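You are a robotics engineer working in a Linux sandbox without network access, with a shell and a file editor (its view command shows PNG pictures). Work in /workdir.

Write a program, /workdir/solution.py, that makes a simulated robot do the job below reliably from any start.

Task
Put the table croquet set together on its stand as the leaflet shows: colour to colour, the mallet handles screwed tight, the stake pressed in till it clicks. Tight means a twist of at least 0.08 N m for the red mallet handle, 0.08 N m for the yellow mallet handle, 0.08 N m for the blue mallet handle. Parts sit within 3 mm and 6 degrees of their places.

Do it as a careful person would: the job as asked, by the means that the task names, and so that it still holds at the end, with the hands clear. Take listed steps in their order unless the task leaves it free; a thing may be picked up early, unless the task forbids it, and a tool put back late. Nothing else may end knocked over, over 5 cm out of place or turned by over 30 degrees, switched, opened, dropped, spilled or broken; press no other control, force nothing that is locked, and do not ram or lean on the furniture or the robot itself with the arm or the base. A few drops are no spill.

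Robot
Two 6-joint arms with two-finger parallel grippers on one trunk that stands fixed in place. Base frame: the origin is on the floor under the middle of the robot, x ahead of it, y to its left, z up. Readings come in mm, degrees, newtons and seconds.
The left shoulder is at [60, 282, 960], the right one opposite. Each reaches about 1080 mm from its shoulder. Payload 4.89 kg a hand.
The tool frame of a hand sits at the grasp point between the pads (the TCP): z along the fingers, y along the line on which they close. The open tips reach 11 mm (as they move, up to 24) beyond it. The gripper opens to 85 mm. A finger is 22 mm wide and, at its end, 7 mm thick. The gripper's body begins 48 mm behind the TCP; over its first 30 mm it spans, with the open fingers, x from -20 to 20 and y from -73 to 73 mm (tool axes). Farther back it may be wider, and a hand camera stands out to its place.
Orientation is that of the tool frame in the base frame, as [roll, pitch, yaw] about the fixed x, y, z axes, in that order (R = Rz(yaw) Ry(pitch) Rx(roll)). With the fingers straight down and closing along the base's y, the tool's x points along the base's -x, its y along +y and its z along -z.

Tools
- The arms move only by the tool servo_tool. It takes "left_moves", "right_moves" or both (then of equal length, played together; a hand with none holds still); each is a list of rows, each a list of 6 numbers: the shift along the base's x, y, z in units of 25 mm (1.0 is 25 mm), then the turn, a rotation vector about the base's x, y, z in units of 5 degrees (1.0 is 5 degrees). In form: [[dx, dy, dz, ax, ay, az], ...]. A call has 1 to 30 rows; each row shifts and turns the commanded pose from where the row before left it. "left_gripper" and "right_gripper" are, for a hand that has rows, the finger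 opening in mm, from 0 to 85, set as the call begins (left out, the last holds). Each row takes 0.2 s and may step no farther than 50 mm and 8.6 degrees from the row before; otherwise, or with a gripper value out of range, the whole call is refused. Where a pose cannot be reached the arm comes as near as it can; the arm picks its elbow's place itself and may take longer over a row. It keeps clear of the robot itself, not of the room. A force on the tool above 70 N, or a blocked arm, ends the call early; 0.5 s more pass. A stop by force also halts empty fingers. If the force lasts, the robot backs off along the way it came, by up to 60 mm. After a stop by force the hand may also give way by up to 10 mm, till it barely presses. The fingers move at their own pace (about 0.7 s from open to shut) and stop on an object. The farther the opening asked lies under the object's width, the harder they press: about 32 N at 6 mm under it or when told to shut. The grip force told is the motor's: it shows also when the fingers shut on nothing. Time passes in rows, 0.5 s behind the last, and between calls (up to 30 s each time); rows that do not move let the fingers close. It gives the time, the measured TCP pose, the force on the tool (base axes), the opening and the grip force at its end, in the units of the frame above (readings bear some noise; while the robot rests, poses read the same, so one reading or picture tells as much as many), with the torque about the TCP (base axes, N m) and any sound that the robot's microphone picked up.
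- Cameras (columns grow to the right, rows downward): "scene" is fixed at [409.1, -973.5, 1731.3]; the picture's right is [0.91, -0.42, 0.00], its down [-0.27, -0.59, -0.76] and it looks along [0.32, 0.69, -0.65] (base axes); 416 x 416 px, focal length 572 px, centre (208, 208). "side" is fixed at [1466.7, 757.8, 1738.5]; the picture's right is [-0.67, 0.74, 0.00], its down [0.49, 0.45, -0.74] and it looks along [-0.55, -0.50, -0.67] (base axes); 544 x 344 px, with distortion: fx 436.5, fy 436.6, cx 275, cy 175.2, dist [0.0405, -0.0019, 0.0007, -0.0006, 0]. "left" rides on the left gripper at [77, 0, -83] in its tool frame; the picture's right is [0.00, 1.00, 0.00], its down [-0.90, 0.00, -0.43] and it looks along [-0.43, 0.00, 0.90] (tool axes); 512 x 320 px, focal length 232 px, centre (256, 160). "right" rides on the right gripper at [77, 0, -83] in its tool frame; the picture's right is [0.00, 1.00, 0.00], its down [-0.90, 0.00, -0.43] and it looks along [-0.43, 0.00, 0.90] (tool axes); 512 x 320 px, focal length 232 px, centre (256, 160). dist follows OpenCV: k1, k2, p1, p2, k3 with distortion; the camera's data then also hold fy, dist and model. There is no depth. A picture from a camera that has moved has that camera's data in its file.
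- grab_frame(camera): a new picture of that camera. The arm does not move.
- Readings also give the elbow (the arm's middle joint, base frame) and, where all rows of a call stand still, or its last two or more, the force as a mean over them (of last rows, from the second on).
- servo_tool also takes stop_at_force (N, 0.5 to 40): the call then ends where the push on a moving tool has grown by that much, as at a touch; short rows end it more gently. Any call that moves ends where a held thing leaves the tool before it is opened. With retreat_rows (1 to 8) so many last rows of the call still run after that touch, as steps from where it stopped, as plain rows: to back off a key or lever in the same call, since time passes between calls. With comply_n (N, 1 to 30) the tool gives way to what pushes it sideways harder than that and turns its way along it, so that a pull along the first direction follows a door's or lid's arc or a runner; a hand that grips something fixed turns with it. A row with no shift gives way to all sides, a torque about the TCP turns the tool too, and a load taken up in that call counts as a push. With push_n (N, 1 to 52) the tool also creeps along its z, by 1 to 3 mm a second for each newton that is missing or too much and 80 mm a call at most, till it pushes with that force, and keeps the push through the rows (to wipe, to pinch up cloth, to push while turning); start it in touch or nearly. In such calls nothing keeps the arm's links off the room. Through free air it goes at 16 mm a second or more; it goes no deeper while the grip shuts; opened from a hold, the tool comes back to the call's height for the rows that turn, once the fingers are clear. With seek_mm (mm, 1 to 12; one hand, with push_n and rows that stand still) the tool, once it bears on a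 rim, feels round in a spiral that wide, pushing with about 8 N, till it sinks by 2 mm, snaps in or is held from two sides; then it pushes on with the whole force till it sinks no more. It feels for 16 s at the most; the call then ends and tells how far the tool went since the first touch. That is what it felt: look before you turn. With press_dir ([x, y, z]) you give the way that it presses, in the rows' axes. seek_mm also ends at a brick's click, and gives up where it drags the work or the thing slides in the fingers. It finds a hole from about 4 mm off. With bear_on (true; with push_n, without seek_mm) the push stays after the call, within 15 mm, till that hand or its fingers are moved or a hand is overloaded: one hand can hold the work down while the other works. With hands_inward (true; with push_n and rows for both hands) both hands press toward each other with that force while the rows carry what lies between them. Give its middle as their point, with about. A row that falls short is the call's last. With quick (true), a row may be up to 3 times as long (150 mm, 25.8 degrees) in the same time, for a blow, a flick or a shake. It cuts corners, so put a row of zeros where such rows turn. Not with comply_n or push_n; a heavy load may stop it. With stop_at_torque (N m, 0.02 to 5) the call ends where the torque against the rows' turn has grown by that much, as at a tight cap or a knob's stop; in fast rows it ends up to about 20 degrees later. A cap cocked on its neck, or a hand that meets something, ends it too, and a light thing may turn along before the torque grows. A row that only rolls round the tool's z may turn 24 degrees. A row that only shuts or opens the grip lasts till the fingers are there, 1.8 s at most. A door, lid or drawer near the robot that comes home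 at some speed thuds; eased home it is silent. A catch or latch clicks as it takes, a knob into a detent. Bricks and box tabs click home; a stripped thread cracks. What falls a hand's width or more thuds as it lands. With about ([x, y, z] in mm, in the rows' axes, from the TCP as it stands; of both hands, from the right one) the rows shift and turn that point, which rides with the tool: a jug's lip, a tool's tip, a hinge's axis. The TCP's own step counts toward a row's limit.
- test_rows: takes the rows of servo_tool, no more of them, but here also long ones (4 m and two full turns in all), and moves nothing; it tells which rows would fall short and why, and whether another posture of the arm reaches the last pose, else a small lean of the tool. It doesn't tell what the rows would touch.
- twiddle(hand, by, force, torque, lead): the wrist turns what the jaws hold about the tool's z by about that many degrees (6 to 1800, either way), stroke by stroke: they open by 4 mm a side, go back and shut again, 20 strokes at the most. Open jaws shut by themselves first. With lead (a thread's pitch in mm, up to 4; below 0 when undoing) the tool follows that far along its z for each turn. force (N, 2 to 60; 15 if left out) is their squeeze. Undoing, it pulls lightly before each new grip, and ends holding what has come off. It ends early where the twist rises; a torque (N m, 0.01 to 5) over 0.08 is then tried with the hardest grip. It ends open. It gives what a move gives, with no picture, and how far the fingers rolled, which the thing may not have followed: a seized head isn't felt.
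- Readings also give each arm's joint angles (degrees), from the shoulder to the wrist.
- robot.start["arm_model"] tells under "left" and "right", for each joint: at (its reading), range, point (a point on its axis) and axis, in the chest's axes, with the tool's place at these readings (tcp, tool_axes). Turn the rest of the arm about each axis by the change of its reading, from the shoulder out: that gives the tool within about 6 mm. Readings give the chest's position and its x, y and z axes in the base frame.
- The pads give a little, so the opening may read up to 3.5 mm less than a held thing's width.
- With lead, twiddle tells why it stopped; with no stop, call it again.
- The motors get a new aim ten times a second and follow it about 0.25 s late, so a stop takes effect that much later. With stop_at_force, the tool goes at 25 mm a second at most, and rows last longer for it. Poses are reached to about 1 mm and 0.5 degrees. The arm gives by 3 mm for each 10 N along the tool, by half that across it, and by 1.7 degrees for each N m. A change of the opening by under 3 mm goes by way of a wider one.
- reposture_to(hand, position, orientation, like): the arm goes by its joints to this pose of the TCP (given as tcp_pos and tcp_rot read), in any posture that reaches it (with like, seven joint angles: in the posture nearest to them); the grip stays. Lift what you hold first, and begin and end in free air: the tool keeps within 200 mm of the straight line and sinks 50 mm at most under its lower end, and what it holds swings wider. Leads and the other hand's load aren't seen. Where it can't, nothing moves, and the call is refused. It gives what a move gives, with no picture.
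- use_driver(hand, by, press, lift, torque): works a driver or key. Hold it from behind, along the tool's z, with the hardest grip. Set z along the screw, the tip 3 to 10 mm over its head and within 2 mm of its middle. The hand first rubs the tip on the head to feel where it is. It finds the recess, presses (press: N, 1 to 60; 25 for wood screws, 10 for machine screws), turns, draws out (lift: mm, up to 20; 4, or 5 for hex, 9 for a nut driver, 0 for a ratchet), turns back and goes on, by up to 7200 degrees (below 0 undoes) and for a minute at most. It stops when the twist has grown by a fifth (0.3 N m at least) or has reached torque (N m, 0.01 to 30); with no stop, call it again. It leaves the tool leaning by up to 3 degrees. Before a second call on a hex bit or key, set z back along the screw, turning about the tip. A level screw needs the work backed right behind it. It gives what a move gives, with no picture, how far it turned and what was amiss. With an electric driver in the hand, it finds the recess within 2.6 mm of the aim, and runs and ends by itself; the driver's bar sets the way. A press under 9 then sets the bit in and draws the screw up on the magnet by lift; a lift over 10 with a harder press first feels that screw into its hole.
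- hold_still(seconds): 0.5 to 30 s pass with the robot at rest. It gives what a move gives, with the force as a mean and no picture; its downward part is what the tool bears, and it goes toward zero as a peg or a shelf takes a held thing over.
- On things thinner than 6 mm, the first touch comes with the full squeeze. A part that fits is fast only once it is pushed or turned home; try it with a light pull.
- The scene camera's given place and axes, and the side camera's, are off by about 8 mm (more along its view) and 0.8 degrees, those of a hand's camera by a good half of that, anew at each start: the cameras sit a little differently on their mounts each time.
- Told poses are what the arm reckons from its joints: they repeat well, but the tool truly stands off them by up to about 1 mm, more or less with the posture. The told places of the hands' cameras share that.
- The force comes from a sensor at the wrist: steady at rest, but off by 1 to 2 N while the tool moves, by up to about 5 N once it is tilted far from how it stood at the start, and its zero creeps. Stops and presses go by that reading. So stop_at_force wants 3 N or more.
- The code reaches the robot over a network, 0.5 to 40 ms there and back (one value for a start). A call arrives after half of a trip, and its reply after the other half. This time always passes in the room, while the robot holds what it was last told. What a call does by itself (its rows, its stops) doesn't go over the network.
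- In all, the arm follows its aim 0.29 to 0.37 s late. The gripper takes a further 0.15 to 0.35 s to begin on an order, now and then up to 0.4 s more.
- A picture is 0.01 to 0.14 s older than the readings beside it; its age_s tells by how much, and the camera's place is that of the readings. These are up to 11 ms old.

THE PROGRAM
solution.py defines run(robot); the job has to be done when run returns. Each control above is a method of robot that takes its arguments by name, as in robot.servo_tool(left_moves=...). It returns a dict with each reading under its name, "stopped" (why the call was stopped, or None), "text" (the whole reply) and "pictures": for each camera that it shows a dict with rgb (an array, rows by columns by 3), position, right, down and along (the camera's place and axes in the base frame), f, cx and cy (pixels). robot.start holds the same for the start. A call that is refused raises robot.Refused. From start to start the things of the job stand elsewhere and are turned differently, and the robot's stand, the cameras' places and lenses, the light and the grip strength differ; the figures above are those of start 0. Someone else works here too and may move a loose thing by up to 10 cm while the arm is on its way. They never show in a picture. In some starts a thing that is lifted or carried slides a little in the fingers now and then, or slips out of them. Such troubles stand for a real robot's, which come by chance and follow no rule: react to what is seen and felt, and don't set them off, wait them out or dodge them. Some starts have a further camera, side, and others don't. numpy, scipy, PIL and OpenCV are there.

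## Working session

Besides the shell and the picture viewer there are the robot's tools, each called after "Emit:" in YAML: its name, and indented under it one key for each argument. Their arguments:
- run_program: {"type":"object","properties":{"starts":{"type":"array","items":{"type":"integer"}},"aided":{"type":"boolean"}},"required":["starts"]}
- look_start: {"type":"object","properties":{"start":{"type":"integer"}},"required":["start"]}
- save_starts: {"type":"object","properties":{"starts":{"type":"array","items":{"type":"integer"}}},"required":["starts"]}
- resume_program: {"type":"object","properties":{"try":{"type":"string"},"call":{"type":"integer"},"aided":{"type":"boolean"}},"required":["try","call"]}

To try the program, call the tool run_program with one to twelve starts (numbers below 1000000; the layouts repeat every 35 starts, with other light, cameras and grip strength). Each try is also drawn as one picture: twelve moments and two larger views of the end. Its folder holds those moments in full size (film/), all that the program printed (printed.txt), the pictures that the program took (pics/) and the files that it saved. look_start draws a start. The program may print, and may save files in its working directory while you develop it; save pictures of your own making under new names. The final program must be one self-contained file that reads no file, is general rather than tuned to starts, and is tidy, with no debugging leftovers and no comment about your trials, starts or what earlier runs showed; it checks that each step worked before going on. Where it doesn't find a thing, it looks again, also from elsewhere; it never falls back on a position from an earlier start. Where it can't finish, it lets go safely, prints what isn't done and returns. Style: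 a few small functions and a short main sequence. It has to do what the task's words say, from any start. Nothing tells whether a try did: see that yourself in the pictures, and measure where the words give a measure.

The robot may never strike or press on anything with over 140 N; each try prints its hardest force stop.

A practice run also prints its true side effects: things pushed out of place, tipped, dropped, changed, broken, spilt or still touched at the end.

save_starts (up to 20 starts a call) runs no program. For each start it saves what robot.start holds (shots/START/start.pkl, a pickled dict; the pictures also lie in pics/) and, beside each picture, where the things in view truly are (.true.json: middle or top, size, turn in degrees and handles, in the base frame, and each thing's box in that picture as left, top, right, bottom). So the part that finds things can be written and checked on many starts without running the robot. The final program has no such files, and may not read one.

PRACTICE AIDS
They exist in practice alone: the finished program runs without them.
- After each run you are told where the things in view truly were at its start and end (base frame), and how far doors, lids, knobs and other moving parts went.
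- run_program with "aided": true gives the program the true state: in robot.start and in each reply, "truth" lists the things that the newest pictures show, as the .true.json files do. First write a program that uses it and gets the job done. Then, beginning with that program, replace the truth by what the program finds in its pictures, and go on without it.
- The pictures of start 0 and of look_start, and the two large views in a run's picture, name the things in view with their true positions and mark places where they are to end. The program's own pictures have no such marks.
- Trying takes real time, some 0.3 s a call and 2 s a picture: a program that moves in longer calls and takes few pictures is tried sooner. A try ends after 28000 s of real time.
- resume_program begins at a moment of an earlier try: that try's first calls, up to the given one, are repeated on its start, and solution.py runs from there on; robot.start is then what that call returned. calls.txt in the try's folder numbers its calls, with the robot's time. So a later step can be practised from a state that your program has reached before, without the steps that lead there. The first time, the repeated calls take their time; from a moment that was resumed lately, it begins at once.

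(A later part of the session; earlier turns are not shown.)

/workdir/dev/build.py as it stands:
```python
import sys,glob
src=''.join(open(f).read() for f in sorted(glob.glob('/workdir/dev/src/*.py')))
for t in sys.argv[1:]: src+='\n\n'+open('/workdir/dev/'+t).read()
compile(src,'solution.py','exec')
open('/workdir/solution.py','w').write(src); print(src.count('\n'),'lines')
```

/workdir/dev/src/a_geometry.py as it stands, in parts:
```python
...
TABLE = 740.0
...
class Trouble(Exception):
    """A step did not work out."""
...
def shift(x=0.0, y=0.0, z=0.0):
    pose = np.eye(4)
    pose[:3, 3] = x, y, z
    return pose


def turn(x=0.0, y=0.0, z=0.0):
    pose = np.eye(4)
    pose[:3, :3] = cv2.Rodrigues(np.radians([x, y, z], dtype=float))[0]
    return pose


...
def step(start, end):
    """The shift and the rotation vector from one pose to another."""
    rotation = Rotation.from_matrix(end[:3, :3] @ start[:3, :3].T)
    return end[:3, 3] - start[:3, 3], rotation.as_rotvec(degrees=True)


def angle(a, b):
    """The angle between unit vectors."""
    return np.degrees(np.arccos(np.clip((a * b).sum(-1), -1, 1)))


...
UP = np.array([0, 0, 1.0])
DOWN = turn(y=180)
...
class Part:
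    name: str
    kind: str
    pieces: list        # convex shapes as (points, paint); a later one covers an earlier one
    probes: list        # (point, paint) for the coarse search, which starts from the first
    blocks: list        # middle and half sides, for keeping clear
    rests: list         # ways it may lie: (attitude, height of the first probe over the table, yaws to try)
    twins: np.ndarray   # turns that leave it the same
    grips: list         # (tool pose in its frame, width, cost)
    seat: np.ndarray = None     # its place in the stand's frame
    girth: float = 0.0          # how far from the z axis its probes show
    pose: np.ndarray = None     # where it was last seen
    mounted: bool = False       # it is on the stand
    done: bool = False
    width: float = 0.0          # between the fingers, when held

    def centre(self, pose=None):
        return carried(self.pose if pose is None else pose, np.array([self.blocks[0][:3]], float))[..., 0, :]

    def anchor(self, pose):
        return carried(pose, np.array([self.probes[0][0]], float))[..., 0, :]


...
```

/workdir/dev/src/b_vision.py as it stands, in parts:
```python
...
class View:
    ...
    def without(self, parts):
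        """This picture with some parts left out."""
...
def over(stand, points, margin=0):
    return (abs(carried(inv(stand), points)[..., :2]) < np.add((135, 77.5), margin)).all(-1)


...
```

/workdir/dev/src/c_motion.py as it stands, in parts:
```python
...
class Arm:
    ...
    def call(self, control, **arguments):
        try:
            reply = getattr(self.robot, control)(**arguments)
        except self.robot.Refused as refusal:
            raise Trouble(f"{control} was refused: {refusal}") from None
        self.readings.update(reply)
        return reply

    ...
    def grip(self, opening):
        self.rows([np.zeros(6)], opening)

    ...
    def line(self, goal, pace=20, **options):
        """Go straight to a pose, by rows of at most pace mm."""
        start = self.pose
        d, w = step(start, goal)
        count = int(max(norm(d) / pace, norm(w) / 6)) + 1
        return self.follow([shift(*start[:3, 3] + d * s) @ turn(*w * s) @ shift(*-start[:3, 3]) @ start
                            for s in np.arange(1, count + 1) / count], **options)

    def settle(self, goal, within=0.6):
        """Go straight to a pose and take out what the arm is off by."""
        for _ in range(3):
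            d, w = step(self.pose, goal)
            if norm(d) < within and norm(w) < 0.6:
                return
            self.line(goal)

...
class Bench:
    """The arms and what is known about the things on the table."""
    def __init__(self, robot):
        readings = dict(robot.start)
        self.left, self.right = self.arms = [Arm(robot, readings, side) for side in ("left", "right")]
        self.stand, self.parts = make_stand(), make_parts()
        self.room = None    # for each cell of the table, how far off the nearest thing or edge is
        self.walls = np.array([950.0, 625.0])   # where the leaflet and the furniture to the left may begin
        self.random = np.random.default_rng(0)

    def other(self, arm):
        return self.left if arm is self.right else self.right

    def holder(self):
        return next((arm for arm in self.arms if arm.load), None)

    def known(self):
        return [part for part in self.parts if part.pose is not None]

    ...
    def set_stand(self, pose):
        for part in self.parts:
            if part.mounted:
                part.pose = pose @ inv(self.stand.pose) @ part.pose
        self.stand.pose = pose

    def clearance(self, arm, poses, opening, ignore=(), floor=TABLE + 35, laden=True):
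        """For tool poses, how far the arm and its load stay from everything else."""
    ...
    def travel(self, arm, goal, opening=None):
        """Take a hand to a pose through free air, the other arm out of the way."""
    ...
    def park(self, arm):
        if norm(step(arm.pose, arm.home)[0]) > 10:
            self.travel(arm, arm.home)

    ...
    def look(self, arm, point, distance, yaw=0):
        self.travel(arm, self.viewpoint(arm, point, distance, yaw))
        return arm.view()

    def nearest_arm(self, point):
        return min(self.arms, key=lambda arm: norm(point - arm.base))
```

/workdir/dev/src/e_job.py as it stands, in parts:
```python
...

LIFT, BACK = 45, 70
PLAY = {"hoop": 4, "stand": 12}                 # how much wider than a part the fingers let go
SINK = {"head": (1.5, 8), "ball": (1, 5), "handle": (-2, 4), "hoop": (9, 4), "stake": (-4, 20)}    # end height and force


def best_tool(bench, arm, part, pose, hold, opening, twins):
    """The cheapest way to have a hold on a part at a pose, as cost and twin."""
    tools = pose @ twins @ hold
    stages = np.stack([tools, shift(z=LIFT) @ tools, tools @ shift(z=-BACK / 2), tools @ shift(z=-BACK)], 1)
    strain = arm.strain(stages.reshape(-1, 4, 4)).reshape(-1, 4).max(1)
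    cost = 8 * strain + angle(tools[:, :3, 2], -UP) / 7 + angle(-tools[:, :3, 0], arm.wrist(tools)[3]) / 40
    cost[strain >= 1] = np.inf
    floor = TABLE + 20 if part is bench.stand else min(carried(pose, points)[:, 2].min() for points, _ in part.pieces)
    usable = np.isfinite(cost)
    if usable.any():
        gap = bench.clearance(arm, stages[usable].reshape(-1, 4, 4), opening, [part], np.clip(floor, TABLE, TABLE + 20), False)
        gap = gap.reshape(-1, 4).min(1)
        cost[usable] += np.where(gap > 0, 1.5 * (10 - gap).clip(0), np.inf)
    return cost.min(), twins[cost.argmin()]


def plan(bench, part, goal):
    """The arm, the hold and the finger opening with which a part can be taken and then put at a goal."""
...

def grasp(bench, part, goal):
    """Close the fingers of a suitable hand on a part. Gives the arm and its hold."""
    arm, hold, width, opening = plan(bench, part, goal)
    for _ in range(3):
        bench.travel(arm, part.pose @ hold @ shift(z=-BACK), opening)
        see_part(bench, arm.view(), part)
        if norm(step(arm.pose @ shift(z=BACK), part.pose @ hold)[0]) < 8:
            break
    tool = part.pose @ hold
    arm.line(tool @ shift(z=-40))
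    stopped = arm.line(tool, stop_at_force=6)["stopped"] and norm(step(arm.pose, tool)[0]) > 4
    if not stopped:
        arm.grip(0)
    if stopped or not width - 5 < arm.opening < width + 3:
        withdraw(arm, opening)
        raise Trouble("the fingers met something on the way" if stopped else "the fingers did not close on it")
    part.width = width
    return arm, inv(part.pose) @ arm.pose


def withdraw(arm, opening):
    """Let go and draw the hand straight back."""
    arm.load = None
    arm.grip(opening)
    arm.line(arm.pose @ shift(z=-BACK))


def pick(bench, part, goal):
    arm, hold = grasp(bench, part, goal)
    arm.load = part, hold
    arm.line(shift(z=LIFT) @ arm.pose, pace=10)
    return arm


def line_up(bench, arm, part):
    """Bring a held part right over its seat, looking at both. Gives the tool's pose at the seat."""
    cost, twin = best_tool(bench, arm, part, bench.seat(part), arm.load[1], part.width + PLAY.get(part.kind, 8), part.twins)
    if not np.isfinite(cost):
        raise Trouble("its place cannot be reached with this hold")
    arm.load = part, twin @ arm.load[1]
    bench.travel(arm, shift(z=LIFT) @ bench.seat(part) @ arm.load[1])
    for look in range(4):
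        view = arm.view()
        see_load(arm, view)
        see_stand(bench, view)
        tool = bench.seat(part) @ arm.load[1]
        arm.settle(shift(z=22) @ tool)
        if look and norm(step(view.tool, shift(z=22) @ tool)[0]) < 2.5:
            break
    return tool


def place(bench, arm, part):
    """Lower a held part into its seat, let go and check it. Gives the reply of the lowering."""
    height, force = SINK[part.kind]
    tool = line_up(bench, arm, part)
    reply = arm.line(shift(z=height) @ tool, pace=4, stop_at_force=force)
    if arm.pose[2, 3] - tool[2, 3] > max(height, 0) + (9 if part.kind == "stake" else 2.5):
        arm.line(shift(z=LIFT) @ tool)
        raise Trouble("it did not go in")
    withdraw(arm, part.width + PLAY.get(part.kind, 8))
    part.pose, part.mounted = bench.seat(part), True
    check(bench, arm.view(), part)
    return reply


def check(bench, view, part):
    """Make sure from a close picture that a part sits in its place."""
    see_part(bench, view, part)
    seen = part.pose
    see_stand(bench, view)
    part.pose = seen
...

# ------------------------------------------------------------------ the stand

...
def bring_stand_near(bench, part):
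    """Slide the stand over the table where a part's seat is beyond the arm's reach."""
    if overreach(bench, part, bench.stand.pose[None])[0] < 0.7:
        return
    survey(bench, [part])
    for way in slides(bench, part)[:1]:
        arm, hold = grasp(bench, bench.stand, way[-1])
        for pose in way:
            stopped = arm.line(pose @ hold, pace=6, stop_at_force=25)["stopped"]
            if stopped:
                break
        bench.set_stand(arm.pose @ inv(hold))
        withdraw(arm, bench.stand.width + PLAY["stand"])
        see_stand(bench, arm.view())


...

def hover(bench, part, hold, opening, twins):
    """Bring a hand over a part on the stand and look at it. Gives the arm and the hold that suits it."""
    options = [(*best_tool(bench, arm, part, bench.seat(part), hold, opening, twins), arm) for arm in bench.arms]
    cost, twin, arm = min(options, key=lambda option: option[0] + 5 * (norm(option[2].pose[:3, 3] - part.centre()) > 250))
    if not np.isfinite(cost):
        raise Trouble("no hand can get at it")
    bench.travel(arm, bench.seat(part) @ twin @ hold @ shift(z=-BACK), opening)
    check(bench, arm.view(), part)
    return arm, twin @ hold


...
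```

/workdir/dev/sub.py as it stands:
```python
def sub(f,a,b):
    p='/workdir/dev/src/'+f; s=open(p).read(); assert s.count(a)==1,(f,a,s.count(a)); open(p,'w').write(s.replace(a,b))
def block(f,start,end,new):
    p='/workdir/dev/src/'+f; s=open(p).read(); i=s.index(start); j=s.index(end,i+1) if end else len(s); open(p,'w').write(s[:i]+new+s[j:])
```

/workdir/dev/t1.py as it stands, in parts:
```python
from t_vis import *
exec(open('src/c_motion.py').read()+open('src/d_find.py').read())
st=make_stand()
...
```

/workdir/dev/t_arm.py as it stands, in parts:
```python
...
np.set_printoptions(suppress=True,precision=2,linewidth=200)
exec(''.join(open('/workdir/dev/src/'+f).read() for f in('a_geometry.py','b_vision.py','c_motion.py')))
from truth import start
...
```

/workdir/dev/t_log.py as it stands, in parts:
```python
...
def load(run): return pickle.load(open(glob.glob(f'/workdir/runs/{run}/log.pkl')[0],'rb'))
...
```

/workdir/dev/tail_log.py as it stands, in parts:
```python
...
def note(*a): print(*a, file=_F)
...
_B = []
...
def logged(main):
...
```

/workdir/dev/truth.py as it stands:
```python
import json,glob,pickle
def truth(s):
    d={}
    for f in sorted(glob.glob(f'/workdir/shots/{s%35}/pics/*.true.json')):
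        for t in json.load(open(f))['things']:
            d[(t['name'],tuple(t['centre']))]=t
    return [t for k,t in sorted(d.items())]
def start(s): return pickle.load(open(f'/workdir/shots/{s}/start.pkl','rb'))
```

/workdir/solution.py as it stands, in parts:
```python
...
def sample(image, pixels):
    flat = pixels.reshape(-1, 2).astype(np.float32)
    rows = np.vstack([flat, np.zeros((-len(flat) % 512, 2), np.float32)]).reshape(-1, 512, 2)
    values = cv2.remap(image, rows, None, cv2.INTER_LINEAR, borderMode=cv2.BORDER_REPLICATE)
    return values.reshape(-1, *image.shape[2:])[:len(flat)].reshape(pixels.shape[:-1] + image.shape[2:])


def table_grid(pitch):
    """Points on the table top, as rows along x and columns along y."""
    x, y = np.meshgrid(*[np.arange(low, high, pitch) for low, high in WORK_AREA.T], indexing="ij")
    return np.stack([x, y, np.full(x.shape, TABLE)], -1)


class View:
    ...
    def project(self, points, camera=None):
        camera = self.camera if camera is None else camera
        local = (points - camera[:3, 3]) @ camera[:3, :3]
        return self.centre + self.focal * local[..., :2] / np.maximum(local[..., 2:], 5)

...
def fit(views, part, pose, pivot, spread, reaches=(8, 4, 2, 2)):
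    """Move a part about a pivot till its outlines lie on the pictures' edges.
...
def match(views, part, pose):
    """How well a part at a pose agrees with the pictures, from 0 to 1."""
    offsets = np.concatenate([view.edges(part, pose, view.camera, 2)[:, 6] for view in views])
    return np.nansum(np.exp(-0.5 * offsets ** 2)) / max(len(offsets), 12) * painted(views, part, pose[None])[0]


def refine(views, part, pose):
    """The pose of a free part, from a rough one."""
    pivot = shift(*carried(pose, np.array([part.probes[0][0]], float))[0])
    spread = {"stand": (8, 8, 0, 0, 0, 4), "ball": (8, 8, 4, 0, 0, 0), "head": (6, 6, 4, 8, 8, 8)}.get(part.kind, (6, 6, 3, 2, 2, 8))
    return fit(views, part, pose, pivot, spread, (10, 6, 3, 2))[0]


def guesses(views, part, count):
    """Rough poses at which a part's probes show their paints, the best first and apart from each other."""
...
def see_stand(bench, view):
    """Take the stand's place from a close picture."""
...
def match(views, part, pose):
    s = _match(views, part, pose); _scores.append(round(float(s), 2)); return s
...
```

View /workdir/start0/pics/000_scene.png

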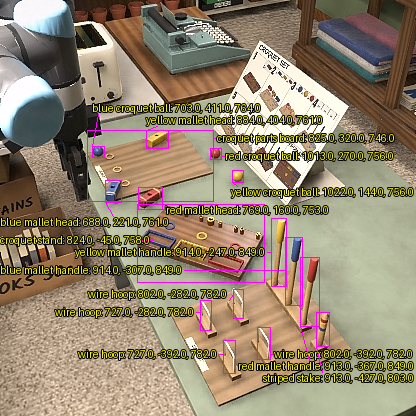

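```bash
cd /workdir/dev; cat t2.py t5.py t6.py mont.py; ls /workdir/runs | tail -12; ls /workdir/runs/021_start41; ls /workdir/shots | head -50 | tr '\n' ' '; python3 -c "
from truth import *
for t in truth(6): print(t)
"
```

```text
from t_log import *
def survey_test(L,idx,kinds,verbose=True):
    V=[getview(L,i,True) for i in idx]; T=alltruth(L,idx); t0=time.time(); res=[]
    for part in sorted(make_parts(),key=lambda p:p.kind in('ball','stake','hoop')):
        if part.kind not in kinds: continue
        F=[]
        for guess in guesses(V, part, 6):
            point = part.anchor(guess)[None]
            far = [norm(view.camera[:3, 3] - point) + 1000 * (1 - sample(view.open, view.project(point))[0]) for view in V]
            F.append(refine([view for view, distance in zip(V, far) if distance < 1.75 * min(far)], part, guess))
        F.sort(key=lambda f:-f[1]); good=[f for f in F if (lambda e:e[0] is not None and norm(e[0])<10)(terr(part,f[0],T))]; bad=[f for f in F if not any(f is g for g in good)]
        s='%s%s '%(part.name[0],part.kind[:2])
        if good: e,t=terr(part,good[0][0],T); s+='%.2f e%.0f t%.0f/%d'%(good[0][1],norm(e),angle(good[0][0][:3,2],UP),t['tilt']*(part.kind!='ball'))
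        else: s+='MISS'
        if bad and bad[0][1]>0.3: s+=' X%.2f'%bad[0][1]+('[%d,%d,%d]'%tuple(part.centre(bad[0][0])) if not good or bad[0][1]>good[0][1]-.12 else '')
        res.append(s)
        if F and F[0][1]>0.4: part.pose=F[0][0]; V=[v.without([part]) for v in V]
    print(' | '.join(res),'T%.0f'%(time.time()-t0))
if __name__=='__main__':
    K=sys.argv[1].split(',')
    L=load('021_start41')
    for idx in (range(6),range(10,16),range(16,22)): survey_test(L,idx,K)
    for s in (3,8,14,17,23,33): survey_test(load(f'020_start{s}'),range(4),K)
from t_log import *
from truth import start
class R: start=start(0)
def bench_at(L,i):
    b=Bench(R); Rr=L['views'][i]
    for p in [b.stand,*b.parts]: p.pose=Rr['poses'][p.name]
    return b
def true_bench(L,i):
    """bench with the stand fitted and only really mounted parts known"""
    b=bench_at(L,i); T=L['views'][i]['truth']; st=[t for t in T if t['name']=='croquet stand']
    if not st or b.stand.pose is None: return None
    S=shift(*st[0]['centre'][:2],740)@turn(z=st[0]['yaw']); b.stand.pose=S
    for p in b.parts:
        e,t=terr(p,S@p.seat,T); p.mounted=e is not None and norm(e[:2])<4.5 and abs(e[2])<(11 if p.kind=='handle' else 3); p.t=t
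        p.pose=S@p.seat@shift(z=-e[2]*(p.kind=='handle')) if p.mounted else None; p.e=e
    return b
if __name__=='__main__':
    L=load(sys.argv[1]); res={}; ss=[]
    for i,Rr in enumerate(L['views']):
        if Rr['tool'][2,3]>1075 or Rr['load']: continue
        b=true_bench(L,i)
        if b is None: continue
        v=getview(L,i)
        near=[p for p in b.parts if norm((b.seat(p)[:3,3]-v.tool[:3,3])[:2])<30]
        if not near: continue
        pose,sc=refine([v.without(b.known())],b.stand,b.stand.pose); ss.append(round(sc,2)); b.set_stand(pose)
        for p in b.parts:
            if norm((b.seat(p)[:3,3]-v.tool[:3,3])[:2])>100: continue
            pose,sc=in_seat(b,[v],p); loc=inv(b.seat(p))@pose
            x='%.2f'%sc
            if p.mounted and p.kind=='hoop': x+='(%.1f/%d)'%(np.degrees(loc[1,2]),p.t['tilt'])
            if p.mounted and p.kind=='handle': x+='(z%.0f/%.0f)'%(loc[2,3],-p.e[2])
            if p.mounted and p in near or not p.mounted: res.setdefault((p.kind,p.mounted),[]).append(x)
    print('stand',ss)
    for k,x in sorted(res.items()): print(k,' '.join(x if k[1] else sorted(x)[-8:]))
from t5 import *
L=load(sys.argv[1]); prev=None
for i,Rr in enumerate(L['views']):
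    if not Rr['load']: prev=None; continue
    b=bench_at(L,i); v=getview(L,i); a=b.left; p=[q for q in b.parts if q.name==Rr['load'][0]][0]
    a.load=(p,prev if prev is not None else Rr['load'][1]); h0=a.load[1]
    try: see_load(a,v)
    except Trouble as e: print(i,e); continue
    prev=a.load[1]; e,t=terr(p,p.pose,Rr['truth']); pose,sc=refine([v.without(b.known())],b.stand,b.stand.pose); es,_=terr(b.stand,pose,Rr['truth'])
    d=inv(h0)@prev
    if e is not None and es is not None: print(i,p.name[:10],'%.2f'%match([v],p,p.pose),'rel err',e-es,'change',*step(np.eye(4),d),'dyaw %.1f'%((np.degrees(np.arctan2(p.pose[1,0],p.pose[0,0]))-t['yaw']+90)%180-90) if p.kind in('head','hoop') else '','stand %.2f'%sc)
import sys
from PIL import Image, ImageDraw
def mont(files,out,cols=2,scale=1.5,rot=False,crop=None):
    ims=[]
    for f in files:
        im=Image.open(f).convert('RGB') if isinstance(f,str) else Image.fromarray(f)
        if crop: im=im.crop(crop)
        if rot: im=im.rotate(180)
        im=im.resize((int(im.width*scale),int(im.height*scale)),Image.LANCZOS)
        if isinstance(f,str): ImageDraw.Draw(im).text((3,3),f.split('/')[-1],fill=(255,255,0))
        ims.append(im)
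    w=max(i.width for i in ims); h=max(i.height for i in ims)
    W=Image.new('RGB',(w*cols,h*((len(ims)+cols-1)//cols)))
    for k,im in enumerate(ims): W.paste(im,((k%cols)*w,(k//cols)*h))
    W.save(out)
if __name__=='__main__':
    mont(sys.argv[4:],sys.argv[1],int(sys.argv[2]),float(sys.argv[3]))
015_start76
016_start76
017_start76
018_start76
019_start41
020_start14
020_start17
020_start23
020_start3
020_start33
020_start8
021_start41
calls.txt
dev.log
film
film.png
log.pkl
pics
printed.txt
solution.py
0 1 10 11 12 13 14 15 16 17 18 19 2 20 21 22 23 24 25 26 27 28 29 3 30 31 32 33 34 4 5 6 7 8 9 {'name': 'blue croquet ball', 'centre': [914.0, 349.0, 764.0], 'size': [32.0, 32.0, 32.0], 'yaw': -109.0, 'tilt': 0, 'foot_top_z': [748.0, 780.0], 'box': [352, 118, 361, 127]}
{'name': 'blue mallet handle', 'centre': [865.0, -310.0, 849.0], 'size': [16.0, 16.0, 202.0], 'yaw': -90.0, 'tilt': 0, 'foot_top_z': [748.0, 950.0], 'box': [376, 206, 400, 276]}
{'name': 'blue mallet head', 'centre': [681.0, 464.0, 758.0], 'size': [66.0, 26.0, 26.0], 'yaw': -101.0, 'tilt': 8, 'foot_top_z': [740.0, 776.0], 'box': [286, 103, 295, 115]}
{'name': 'croquet parts board', 'centre': [775.0, -340.0, 751.0], 'size': [240.0, 300.0, 23.0], 'yaw': -90.0, 'tilt': 0, 'foot_top_z': [740.0, 763.0], 'box': [268, 245, 428, 346]}
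{'name': 'croquet stand', 'centre': [697.0, -27.0, 758.0], 'size': [270.0, 155.0, 36.0], 'yaw': -71.0, 'tilt': 0, 'foot_top_z': [740.0, 776.0], 'box': [259, 159, 345, 234]}
{'name': 'red croquet ball', 'centre': [684.0, 169.0, 756.0], 'size': [32.0, 32.0, 32.0], 'yaw': -159.0, 'tilt': 0, 'foot_top_z': [740.0, 772.0], 'box': [288, 147, 298, 157]}
{'name': 'red mallet handle', 'centre': [865.0, -370.0, 849.0], 'size': [16.0, 16.0, 202.0], 'yaw': -90.0, 'tilt': 0, 'foot_top_z': [748.0, 950.0], 'box': [381, 229, 408, 301]}
{'name': 'red mallet head', 'centre': [888.0, 133.0, 753.0], 'size': [66.0, 26.0, 26.0], 'yaw': -46.0, 'tilt': 0, 'foot_top_z': [740.0, 766.0], 'box': [347, 151, 369, 168]}
{'name': 'striped stake', 'centre': [865.0, -430.0, 803.0], 'size': [14.0, 14.0, 108.0], 'yaw': -90.0, 'tilt': 0, 'foot_top_z': [749.0, 857.0], 'box': [389, 292, 406, 328]}
{'name': 'wire hoop', 'centre': [678.0, -395.0, 782.0], 'size': [45.0, 3.0, 68.0], 'yaw': -90.0, 'tilt': 2, 'foot_top_z': [748.0, 816.0], 'box': [294, 282, 297, 317]}
{'name': 'wire hoop', 'centre': [679.0, -285.0, 782.0], 'size': [45.0, 3.0, 68.0], 'yaw': -90.0, 'tilt': 2, 'foot_top_z': [748.0, 816.0], 'box': [293, 241, 295, 271]}
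{'name': 'wire hoop', 'centre': [753.0, -395.0, 782.0], 'size': [45.0, 3.0, 68.0], 'yaw': -90.0, 'tilt': 2, 'foot_top_z': [748.0, 816.0], 'box': [331, 283, 336, 317]}
{'name': 'wire hoop', 'centre': [754.0, -285.0, 782.0], 'size': [45.0, 3.0, 68.0], 'yaw': -90.0, 'tilt': 2, 'foot_top_z': [748.0, 816.0], 'box': [326, 241, 330, 272]}
{'name': 'yellow croquet ball', 'centre': [703.0, 304.0, 764.0], 'size': [32.0, 32.0, 32.0], 'yaw': -5.0, 'tilt': 0, 'foot_top_z': [748.0, 780.0], 'box': [293, 124, 302, 133]}
{'name': 'yellow mallet handle', 'centre': [865.0, -250.0, 849.0], 'size': [16.0, 16.0, 202.0], 'yaw': -90.0, 'tilt': 0, 'foot_top_z': [748.0, 950.0], 'box': [371, 187, 392, 255]}
{'name': 'yellow mallet head', 'centre': [864.0, 310.0, 761.0], 'size': [66.0, 26.0, 26.0], 'yaw': 86.0, 'tilt': 0, 'foot_top_z': [748.0, 774.0], 'box': [339, 121, 348, 136]}
```

```bash
cd /workdir/dev; cp -r src /workdir/dev/src_bak1; cat > src/d_find.py <<'EOF'


# ------------------------------------------------------------------ finding things

POSTS = {"left": ((720, 100), (800, 300), (720, 480)), "right": ((720, -100), (820, -300), (720, -450))}
SURE, FAIR = 0.4, 0.3       # scores for a thing that may be anywhere and for one that is expected


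def scan(bench, offset):
    """For each free arm, pictures of its half of the table from above."""
    return {arm: [photograph(bench, arm, shift(*np.add(post, offset), 1090) @ DOWN) for post in POSTS[arm.side]]
            for arm in bench.arms if not arm.load}


def photograph(bench, arm, pose):
    bench.travel(arm, pose, opening=0)
    return arm.view()


def nearest_views(views, point):
    far = [norm(view.camera[:3, 3] - point) + 1000 * (1 - sample(view.open, view.project(point[None]))[0]) for view in views]
    return [view for view, distance in zip(views, far) if distance < 1.75 * min(far)]


def search(bench, views, part):
    """The best pose at which pictures show a part, and its score. Places that misled before come last."""
    def merit(found):
        misled = any(kind == part.kind and norm(point - part.centre(found[0])) < 20 for kind, point in bench.mirages)
        return min(found[1], SURE) if misled else found[1]

    stand = None if part is bench.stand else bench.stand.pose
    return max((refine(nearest_views(views, part.anchor(guess)), part, guess) for guess in guesses(views, part, stand)),
               key=merit, default=(None, 0))


def calibrate(bench, arm, far):
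    """Find how a hand's camera sits on its mount, from far and near pictures of the stand."""
    stand = bench.stand
    near = [bench.look(arm, stand.pose[:3, 3], 270, yaw) for yaw in (-75, 75)]
    pose, change = fit(far + near, stand, stand.pose, stand.pose, (9, 9, 0, 0, 0, 3, 5, 5, 7, 0.7, 0.7, 0.7), (14, 8, 4, 2, 2))
    for view in far + near:
        view.camera = view.camera @ change
    if min(match([view], stand, pose) for view in far[:1] + near) < 0.5:
        raise Trouble("the pictures of the stand disagree")
    arm.mount, arm.calibrated, stand.pose = change, True, pose


def survey(bench, wanted):
    """Find the stand and the loose parts; look again from elsewhere while a wanted one is missing."""
    missing = [] if bench.holder() else [part for part in bench.parts if not part.mounted]
    for offset in ((0, 0), (-50, 70), (40, -70)):
        pictures = scan(bench, offset + bench.random.uniform(-15, 15, 2))
        pose, score = search(bench, [far[0] for far in pictures.values()], bench.stand)
        if score < FAIR:
            continue
        bench.set_stand(pose)
        for arm, far in pictures.items():
            if not arm.calibrated:
                calibrate(bench, arm, far)
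        missing = find_parts(bench, sum(pictures.values(), []), missing)
        if not set(missing) & set(wanted):
            return
    raise Trouble("it was not found")


def find_parts(bench, views, parts):
    """Find parts, the big ones first, leaving out of the pictures what is explained. Gives those not found."""
    bench.room = free_room(bench, views)
    for part in parts:
        part.pose = None
    for part in parts:
        pose, score = in_seat(bench, nearest_views(views, bench.seat(part)[:3, 3]), part)
        if score > SURE and part.kind != "head":
            part.pose, part.mounted = pose, True
    views = [view.without(bench.known()) for view in views]
    loose = [part for part in parts if not part.mounted]
    for part in sorted(loose, key=lambda part: part.kind in ("ball", "stake", "hoop")):
        pose, score = search(bench, views, part)
        if score > SURE:
            part.pose = pose
            bench.walls = np.maximum(bench.walls, part.centre()[:2] + (40, 70))
            views = [view.without([part]) for view in views]
    hoops = [part for part in bench.parts if part.kind == "hoop" and not part.mounted]
    poses = sorted((hoop.pose for hoop in hoops), key=lambda pose: 1e9 if pose is None else norm(step(pose, bench.stand.pose)[0]))
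    for hoop, pose in zip(hoops, poses):
        hoop.pose = pose
    return [part for part in bench.parts if part.pose is None]


def free_room(bench, views):
    """For each 5 mm cell of the table, the distance to the nearest thing or edge, the stand aside."""
    grid = table_grid(5)
    free = np.max([sample(view.paint["table"] * view.open, view.project(grid)) for view in views], 0) > 0.5
    free |= over(bench.stand.pose, grid, 12)
    free = cv2.morphologyEx(np.uint8(free), cv2.MORPH_CLOSE, np.ones((2, 2), np.uint8))
    return 5 * cv2.distanceTransform(np.pad(free, 1), cv2.DIST_L2, 5)[1:-1, 1:-1]


def see(bench, view, part):
    """Take the place of the stand or of a loose part from a close picture."""
    rest = view.without([other for other in bench.known() if other is not part])
    pose, score = refine([rest if part is bench.stand else view], part, part.pose)
    if score < 0.55:
        pose, score = max((pose, score + 0.05), search(bench, [rest], part), key=lambda found: found[1])
    if score < SURE - 0.05 * (part is bench.stand):
        bench.mirages.append((part.kind, part.centre()))
        raise Trouble(f"the {part.kind} is not where it was")
    if part is bench.stand:
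        bench.set_stand(pose)
    part.pose = pose


def see_load(arm, view):
    """Take from a picture how a part sits between the fingers. Most likely it has not slid."""
    part, hold = arm.load
    pinch, pose = view.tool @ shift(z=10), view.tool @ inv(hold)
    turns = {"ball": np.zeros(3), "hoop": np.array([0.3, 1, 3])}.get(part.kind, np.array([0.3, 1, 0.7]))
    poses = [fit([view], part, pose, pinch, (1, 0.4, 1, *turns), (4, 2, 2))[0]]
    for slid, swung in itertools.product((0, 9), (0, -8, 8) if turns.any() else (0,)):
        start = pinch @ shift(z=slid) @ turn(y=swung) @ inv(pinch) @ pose
        poses.append(fit([view], part, start, pinch, (2, 0.4, 4, *turns * (1, 4, 2)), (10, 5, 2, 2))[0])
    pose, score = likeliest([view], part, poses)
    part.pose = pose if score > FAIR else poses[0]
    arm.load = part, inv(part.pose) @ view.tool


def in_seat(bench, views, part):
    """The pose and score of a part in its seat, moved only as the seat lets it."""
    snug = (0.5, 0.5, 0.5, 0.3, 0.3, 0.5)
    ways = {"handle": [(shift(z=-9), snug, 3), (shift(), (0.5, 0.5, 1, 2, 2, 0), 12)],
            "hoop": [(turn(x=lean), (0.5, 0.5, 0.5, 4, 0.5, 0.5), 5) for lean in (0, -5, 5)],
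            "stake": [(shift(), snug, 3), (shift(z=8), (0.5, 0.5, 3, 1, 1, 0), 6)]}.get(part.kind, [(shift(), snug, 2)])
    seat = bench.seat(part)
    views = [view.without([other for other in bench.known() if other is not part and
                           norm(other.centre() - view.camera[:3, 3]) < norm(part.centre(seat) - view.camera[:3, 3])]) for view in views]
    return likeliest(views, part, [fit(views, part, seat @ start, seat, spread, (reach, 2, 2))[0] for start, spread, reach in ways])


def check(bench, view, part):
    """Make sure from a close picture that a part is in its seat. Gives its pose in the seat's frame."""
    see(bench, view, bench.stand)
    part.pose, score = in_seat(bench, [view], part)
    part.mounted = score > FAIR
    if not part.mounted:
        raise Trouble("it does not sit in its place")
    return inv(bench.seat(part)) @ part.pose
EOF
python3 - <<'EOF'
from sub import *
sub('c_motion.py','''        self.walls = np.array([950.0, 625.0])   # where the leaflet and the furniture to the left may begin
''','''        self.walls = np.array([950.0, 625.0])   # where the leaflet and the furniture to the left may begin
        self.mirages = []   # kinds and places at which a close look found nothing
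''')
sub('a_geometry.py','''    done: bool = False
''','''    clicked: bool = False
    done: bool = False
''')
block('e_job.py','LIFT, BACK = 45, 70','def best_tool','''LIFT, BACK = 45, 70
PLAY = {"hoop": 4, "stand": 12}     # how much wider than a part the fingers let go
SINK = {"head": (1.5, 4, 8), "ball": (1, 4, 5), "handle": (-2, 2.5, 4), "hoop": (8, 12, 12), "stake": (-4, 9, 20)}
# over a part's seat: the height to lower it to, the height from which it is in, and the force to stop at


''')
block('e_job.py','def grasp(','def withdraw','''def approach(bench, part, goal):
    """Bring a suitable hand over a part, and see that the part is still there. Gives the plan."""
    for _ in range(4):
        arm, hold, width, opening = plan(bench, part, goal)
        bench.travel(arm, part.pose @ hold @ shift(z=-BACK), opening)
        see(bench, arm.view(), part)
        if max(map(norm, step(arm.pose @ shift(z=BACK), part.pose @ hold))) < 9:
            return arm, hold, width, opening
    raise Trouble("the pictures of it disagree")


def grasp(bench, part, goal):
    """Close the fingers on a part. Gives the arm and its hold."""
    arm, hold, width, opening = approach(bench, part, goal)
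    tool = part.pose @ hold
    arm.line(tool @ shift(z=-40))
    stopped = arm.line(tool, stop_at_force=6)["stopped"] and norm(step(arm.pose, tool)[0]) > 4
    if not stopped:
        arm.grip(0)
    if stopped or not width - 5 < arm.opening < width + 3:
        withdraw(arm, opening)
        raise Trouble("the fingers met something on the way" if stopped else "the fingers did not close on it")
    part.width = width
    return arm, inv(part.pose) @ arm.pose


''')
block('e_job.py','def line_up(','# ------------------------------------------------------------------ the stand','''def line_up(bench, arm, part):
    """Bring a held part right over its seat, looking at both. Gives the tool's pose at the seat."""
    cost, twin = best_tool(bench, arm, part, bench.seat(part), arm.load[1], part.width + PLAY.get(part.kind, 8), part.twins)
    if not np.isfinite(cost):
        raise Trouble("its place cannot be reached with this hold")
    arm.load = part, twin @ arm.load[1]
    bench.travel(arm, shift(z=LIFT) @ bench.seat(part) @ arm.load[1])
    for _ in range(5):
        view = arm.view()
        see_load(arm, view)
        see(bench, view, bench.stand)
        tool = bench.seat(part) @ arm.load[1]
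        off = norm(step(arm.pose, shift(z=22) @ tool)[0])
        if off > LIFT:
            bench.travel(arm, shift(z=LIFT) @ tool)
        else:
            arm.settle(shift(z=22) @ tool)
        if off < 2.5:
            return tool
    raise Trouble("it could not be lined up with its place")


def place(bench, arm, part):
    """Lower a held part into its seat, let go and check it."""
    height, entered, force = SINK[part.kind]
    for _ in range(3):
        tool = line_up(bench, arm, part)
        part.clicked = "snap" in arm.line(shift(z=height) @ tool, pace=4, stop_at_force=force)["text"]
        if arm.pose[2, 3] - tool[2, 3] < entered:
            withdraw(arm, part.width + PLAY.get(part.kind, 8))
            part.pose, part.mounted = bench.seat(part), True
            return check(bench, arm.view(), part)
        arm.line(shift(z=LIFT) @ tool)
    raise Trouble("it did not go in")


''')
sub('e_job.py','''    survey(bench, [part])
    for way''','''    survey(bench, [part])
    for way''')
sub('e_job.py','see_stand(bench, arm.view())','see(bench, arm.view(), bench.stand)')
sub('e_job.py','''        gap = bench.clearance(arm, stages[usable].reshape(-1, 4, 4), opening, [part], np.clip(floor, TABLE, TABLE + 20), False)
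''','''        riders = [other for other in bench.parts if other.mounted and part is bench.stand and pose is not part.pose]
        gap = bench.clearance(arm, stages[usable].reshape(-1, 4, 4), opening, [part, *riders], np.clip(floor, TABLE, TABLE + 20), False)
''')
block('e_job.py','def hover(',None,'''def hover(bench, part, hold, opening):
    """Bring a hand over a part on the stand. Gives the arm and the twin of the hold that suits it."""
    options = [(*best_tool(bench, arm, part, bench.seat(part), hold, opening, part.twins), arm) for arm in bench.arms]
    cost, twin, arm = min(options, key=lambda option: option[0] + 5 * (norm(option[2].pose[:3, 3] - part.centre()) > 250))
    if not np.isfinite(cost):
        raise Trouble("no hand can get at it")
    bench.travel(arm, bench.seat(part) @ twin @ hold @ shift(z=-BACK), opening)
    return arm, twin @ hold


def screw_tight(bench, part):
    """Turn a handle home till the twist has risen well over what is asked."""
    arm, hold = hover(bench, part, shift(z=196) @ DOWN, 34)
    height = check(bench, arm.view(), part)[2, 3]
    arm.line(shift(z=height) @ bench.seat(part) @ hold, stop_at_force=6)
    for _ in range(4):
        stopped = arm.call("twiddle", hand=arm.side, by=720, force=20, lead=3, torque=0.13)["stopped"] or ""
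        if stopped:
            break
    withdraw(arm, 34)
    twist = re.search(r"([\\d.]+) N m", stopped)
    tight = float(twist[1]) >= 0.1 if twist else "torque asked" in stopped
    if check(bench, arm.view(), part)[2, 3] > -4.5 or not tight:
        raise Trouble(f"it is not screwed home ({stopped})")


def straighten(bench, part):
    """Nudge the top of a hoop while it leans in its sockets."""
    arm, hold = hover(bench, part, shift(z=84) @ DOWN, 24)
    for _ in range(4):
        lean = np.degrees(check(bench, arm.view(), part)[1, 2])
        if abs(lean) < 3:
            return
        seat = bench.seat(part)
        arm.line(seat @ hold, stop_at_force=4)
        arm.line(seat @ shift(y=-12 * np.sign(lean)) @ hold, pace=2)
        arm.line(seat @ hold)
        arm.line(seat @ hold @ shift(z=-BACK))
    raise Trouble("it still leans")


def press_home(bench, part):
    """Press on the stake's top with closed fingers, unless it has clicked already."""
    if part.clicked:
        return
    arm, hold = hover(bench, part, shift(z=108 + 24) @ DOWN, 0)
    check(bench, arm.view(), part)
    seat = bench.seat(part)
    part.clicked = "snap" in arm.line(shift(z=-12) @ seat @ hold, pace=4, stop_at_force=25)["text"]
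    arm.line(seat @ hold @ shift(z=-BACK))
    if check(bench, arm.view(), part)[2, 3] > 2 and not part.clicked:
        raise Trouble("it did not click")


FINISH = {"handle": screw_tight, "hoop": straighten, "stake": press_home}


# ------------------------------------------------------------------ the job

def install(bench, part):
    """Bring one part from wherever it is to its finished state."""
    if not part.mounted:
        bring_stand_near(bench, part)
        place(bench, bench.holder() or pick(bench, part, bench.seat(part)), part)
    if part.kind in FINISH:
        FINISH[part.kind](bench, part)
    part.done = True


def persist(bench, part, tries=6):
    """Install a part, taking a fresh look at the table after each failure."""
    for attempt in range(tries):
        try:
            if attempt or part.pose is None:
                survey(bench, [part] if attempt else [other for other in bench.parts if not other.done])
            return install(bench, part)
        except Trouble as trouble:
            print(f"{part.name}: {trouble}")


def inspect(bench):
    """Look at the finished stand from two sides, and take back each part that is amiss."""
    middle = bench.stand.pose[:3, 3] + 60 * UP
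    views = [bench.look(bench.nearest_arm(middle), middle, 300, yaw) for yaw in (-75, 75)]
    see(bench, views[0], bench.stand)
    for part in bench.parts:
        if part.done and part.kind != "head":       # a handle that stands right tells of its head
            pose, score = in_seat(bench, views, part)
            part.mounted = score > FAIR
            part.done = part.mounted and angle(pose[:3, 2], UP) < 4.5


def run(robot):
    bench = Bench(robot)
    for part in bench.parts:
        persist(bench, part)
    inspect(bench)
    for arm in bench.arms:
        bench.park(arm)
    print("Not done:", [part.name for part in bench.parts if not part.done])
''')
EOF
cat > tail_job.py <<'EOF'
def _tname(part): return {'ball': part.name.replace('ball', 'croquet ball'), 'hoop': 'wire hoop', 'stake': 'striped stake', 'stand': 'croquet stand'}.get(part.kind, part.name)
def _err(part, pose=None):
    pose = part.pose if pose is None else pose
    if pose is None: return 'NONE'
    T = _B[0].left.robot.truth; c = part.centre(pose) + (0, 0, 8 * (part.kind == 'stand')); C = [t for t in T or [] if t['name'] == _tname(part)]
    tilt = round(float(angle(pose[:3, 2], UP)), 1)
    if not C: return f'at {c} tilt {tilt}'
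    t = min(C, key=lambda t: norm(c - t['centre'])); yaw = (np.degrees(np.arctan2(pose[1, 0], pose[0, 0])) - t['yaw'] + 90) % 180 - 90
    return f'at {c.round()} err {c - t["centre"]}' + (f' tilt {tilt}/{t["tilt"]}' if part.kind not in ('ball', 'stand') else '') + (f' dyaw {yaw:.1f}' if part.kind in ('head', 'hoop', 'stand') else '')
_scores = []
_likeliest = likeliest
def likeliest(views, part, poses):
    r = _likeliest(views, part, poses); _scores.append(round(float(r[1]), 2)); return r
def _wrap(name, after):
    f = globals()[name]
    def g(*a, **k):
        n = len(_scores); t = _time.process_time()
        try: r = f(*a, **k)
        except Trouble as e: note(name, 'TROUBLE', e, _scores[n:][-8:]); raise
        s = after(r, _scores[n:], *a)
        if s: note(name, s, f'[{_time.process_time() - t:.1f}s]' if _time.process_time() - t > 2 else '')
        return r
    globals()[name] = g
_wrap('see', lambda r, s, b, v, p: f'{p.name} {s} {_err(p)}')
_wrap('see_load', lambda r, s, a, v: f'{s} {_err(a.load[0])} hold {a.load[1][:3, 3]}')
_wrap('search', lambda r, s, b, v, p: f'{p.name} {s} ' + ('' if r[0] is None else str(p.centre(r[0]).round()) + ' tilt %.0f' % angle(r[0][:3, 2], UP)))
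_wrap('calibrate', lambda r, s, b, a, f: f'{a.side} {a.mount[:3, 3]} {step(np.eye(4), a.mount)[1].round(2).tolist()}')
_wrap('plan', lambda r, s, b, p, g: f'{p.name} {r[0].side} hold {r[1][:3, 3]} z {r[1][:3, 2].round(2).tolist()} w {r[2]} o {r[3]}')
_wrap('slides', lambda r, s, b, p: f'{len(r)} {[step(b.stand.pose, w[-1]) for w in r[:1]]}')
_wrap('in_seat', lambda r, s, b, v, p: (r[1] > 0.2 or p.mounted) and f'{p.name} {s} {(inv(b.seat(p)) @ r[0])[:3, 3]} lean {np.degrees((inv(b.seat(p)) @ r[0])[1, 2]):.1f} {_err(p, r[0])}')
class _Abort(Exception): pass
_fails = []
_MAXFAIL = 5
def _count(name):
    f = globals()[name]
    def g(bench, part):
        note('=====', name, getattr(part, 'name', ''), 'real', round(_time.time() - _T0))
        try: f(bench, part)
        except Trouble as e:
            note('FAILED', e); _fails.append(e)
            if len(_fails) >= _MAXFAIL: print('ABORT', e); raise _Abort()
            raise
    globals()[name] = g
_count('install'); _count('survey')
run = logged(run)
EOF
python3 build.py tail_log.py tail_job.py; python3 -m pyflakes /workdir/solution.py 2>&1 | head
```

```text
1204 lines
python3.13: No module named pyflakes
```

```bash
cd /workdir/dev; python3 - <<'EOF'
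from sub import *
sub('d_find.py','''search(bench, [far[0] for far in pictures.values()], bench.stand)
''','''max((search(bench, far[:1], bench.stand) for far in pictures.values()), key=lambda found: found[1])
''')
EOF
python3 build.py tail_log.py tail_job.py; python3 - <<'EOF'
import sys; sys.path.insert(0,'/workdir/dev')
from truth import *
for s in range(35):
    T=truth(s); st=[t for t in T if t['name']=='croquet stand'][0]; h=[t for t in T if t['name']=='red mallet handle']
    print(s,st['centre'][:2],st['yaw'],h and h[0]['centre'][:2],end=' | ')
EOF
df -h /workdir | tail -1
```

```text
1204 lines
0 [824.0, -45.0] 130.0 [913.0, -367.0] | 1 [750.0, 47.0] 85.0 [865.0, -320.0] | 2 [752.0, -17.0] -14.0 [865.0, -320.0] | 3 [773.0, -136.0] 15.0 [865.0, -420.0] | 4 [804.0, 2.0] 3.0 [850.0, -315.0] | 5 [861.0, 96.0] 82.0 [904.0, -274.0] | 6 [697.0, -27.0] -71.0 [865.0, -370.0] | 7 [747.0, 29.0] 150.0 [865.0, -270.0] | 8 [848.0, 8.0] 94.0 [865.0, -320.0] | 9 [861.0, 108.0] 90.0 [860.0, -219.0] | 10 [807.0, 97.0] 28.0 [917.0, -206.0] | 11 [830.0, -30.0] -179.0 [915.0, -320.0] | 12 [729.0, -120.0] 5.0 [842.0, -419.0] | 13 [840.0, -14.0] 6.0 [865.0, -270.0] | 14 [829.0, 168.0] 111.0 [911.0, -224.0] | 15 [801.0, 6.0] -178.0 [865.0, -320.0] | 16 [836.0, 50.0] 21.0 [915.0, -270.0] | 17 [855.0, 36.0] -96.0 [868.0, -296.0] | 18 [749.0, 127.0] -86.0 [901.0, -222.0] | 19 [783.0, 12.0] 90.0 [865.0, -320.0] | 20 [748.0, -28.0] 121.0 [857.0, -371.0] | 21 [818.0, 112.0] 158.0 [915.0, -320.0] | 22 [819.0, 2.0] -95.0 [865.0, -370.0] | 23 [763.0, 85.0] -23.0 [852.0, -328.0] | 24 [790.0, 6.0] -50.0 [865.0, -370.0] | 25 [755.0, -43.0] -168.0 [865.0, -320.0] | 26 [743.0, 41.0] -178.0 [844.0, -270.0] | 27 [852.0, 59.0] 90.0 [865.0, -320.0] | 28 [801.0, 31.0] -94.0 [896.0, -382.0] | 29 [777.0,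 28.0] 86.0 [844.0, -320.0] | 30 [759.0, 57.0] -82.0 [867.0, -268.0] | 31 [692.0, 39.0] -104.0 [847.0, -321.0] | 32 [833.0, 19.0] 81.0 [915.0, -370.0] | 33 [796.0, -64.0] 100.0 [865.0, -420.0] | 34 [791.0, 10.0] -8.0 [851.0, -329.0] | /dev/vda        252G  2.1G   80G   3% /
```

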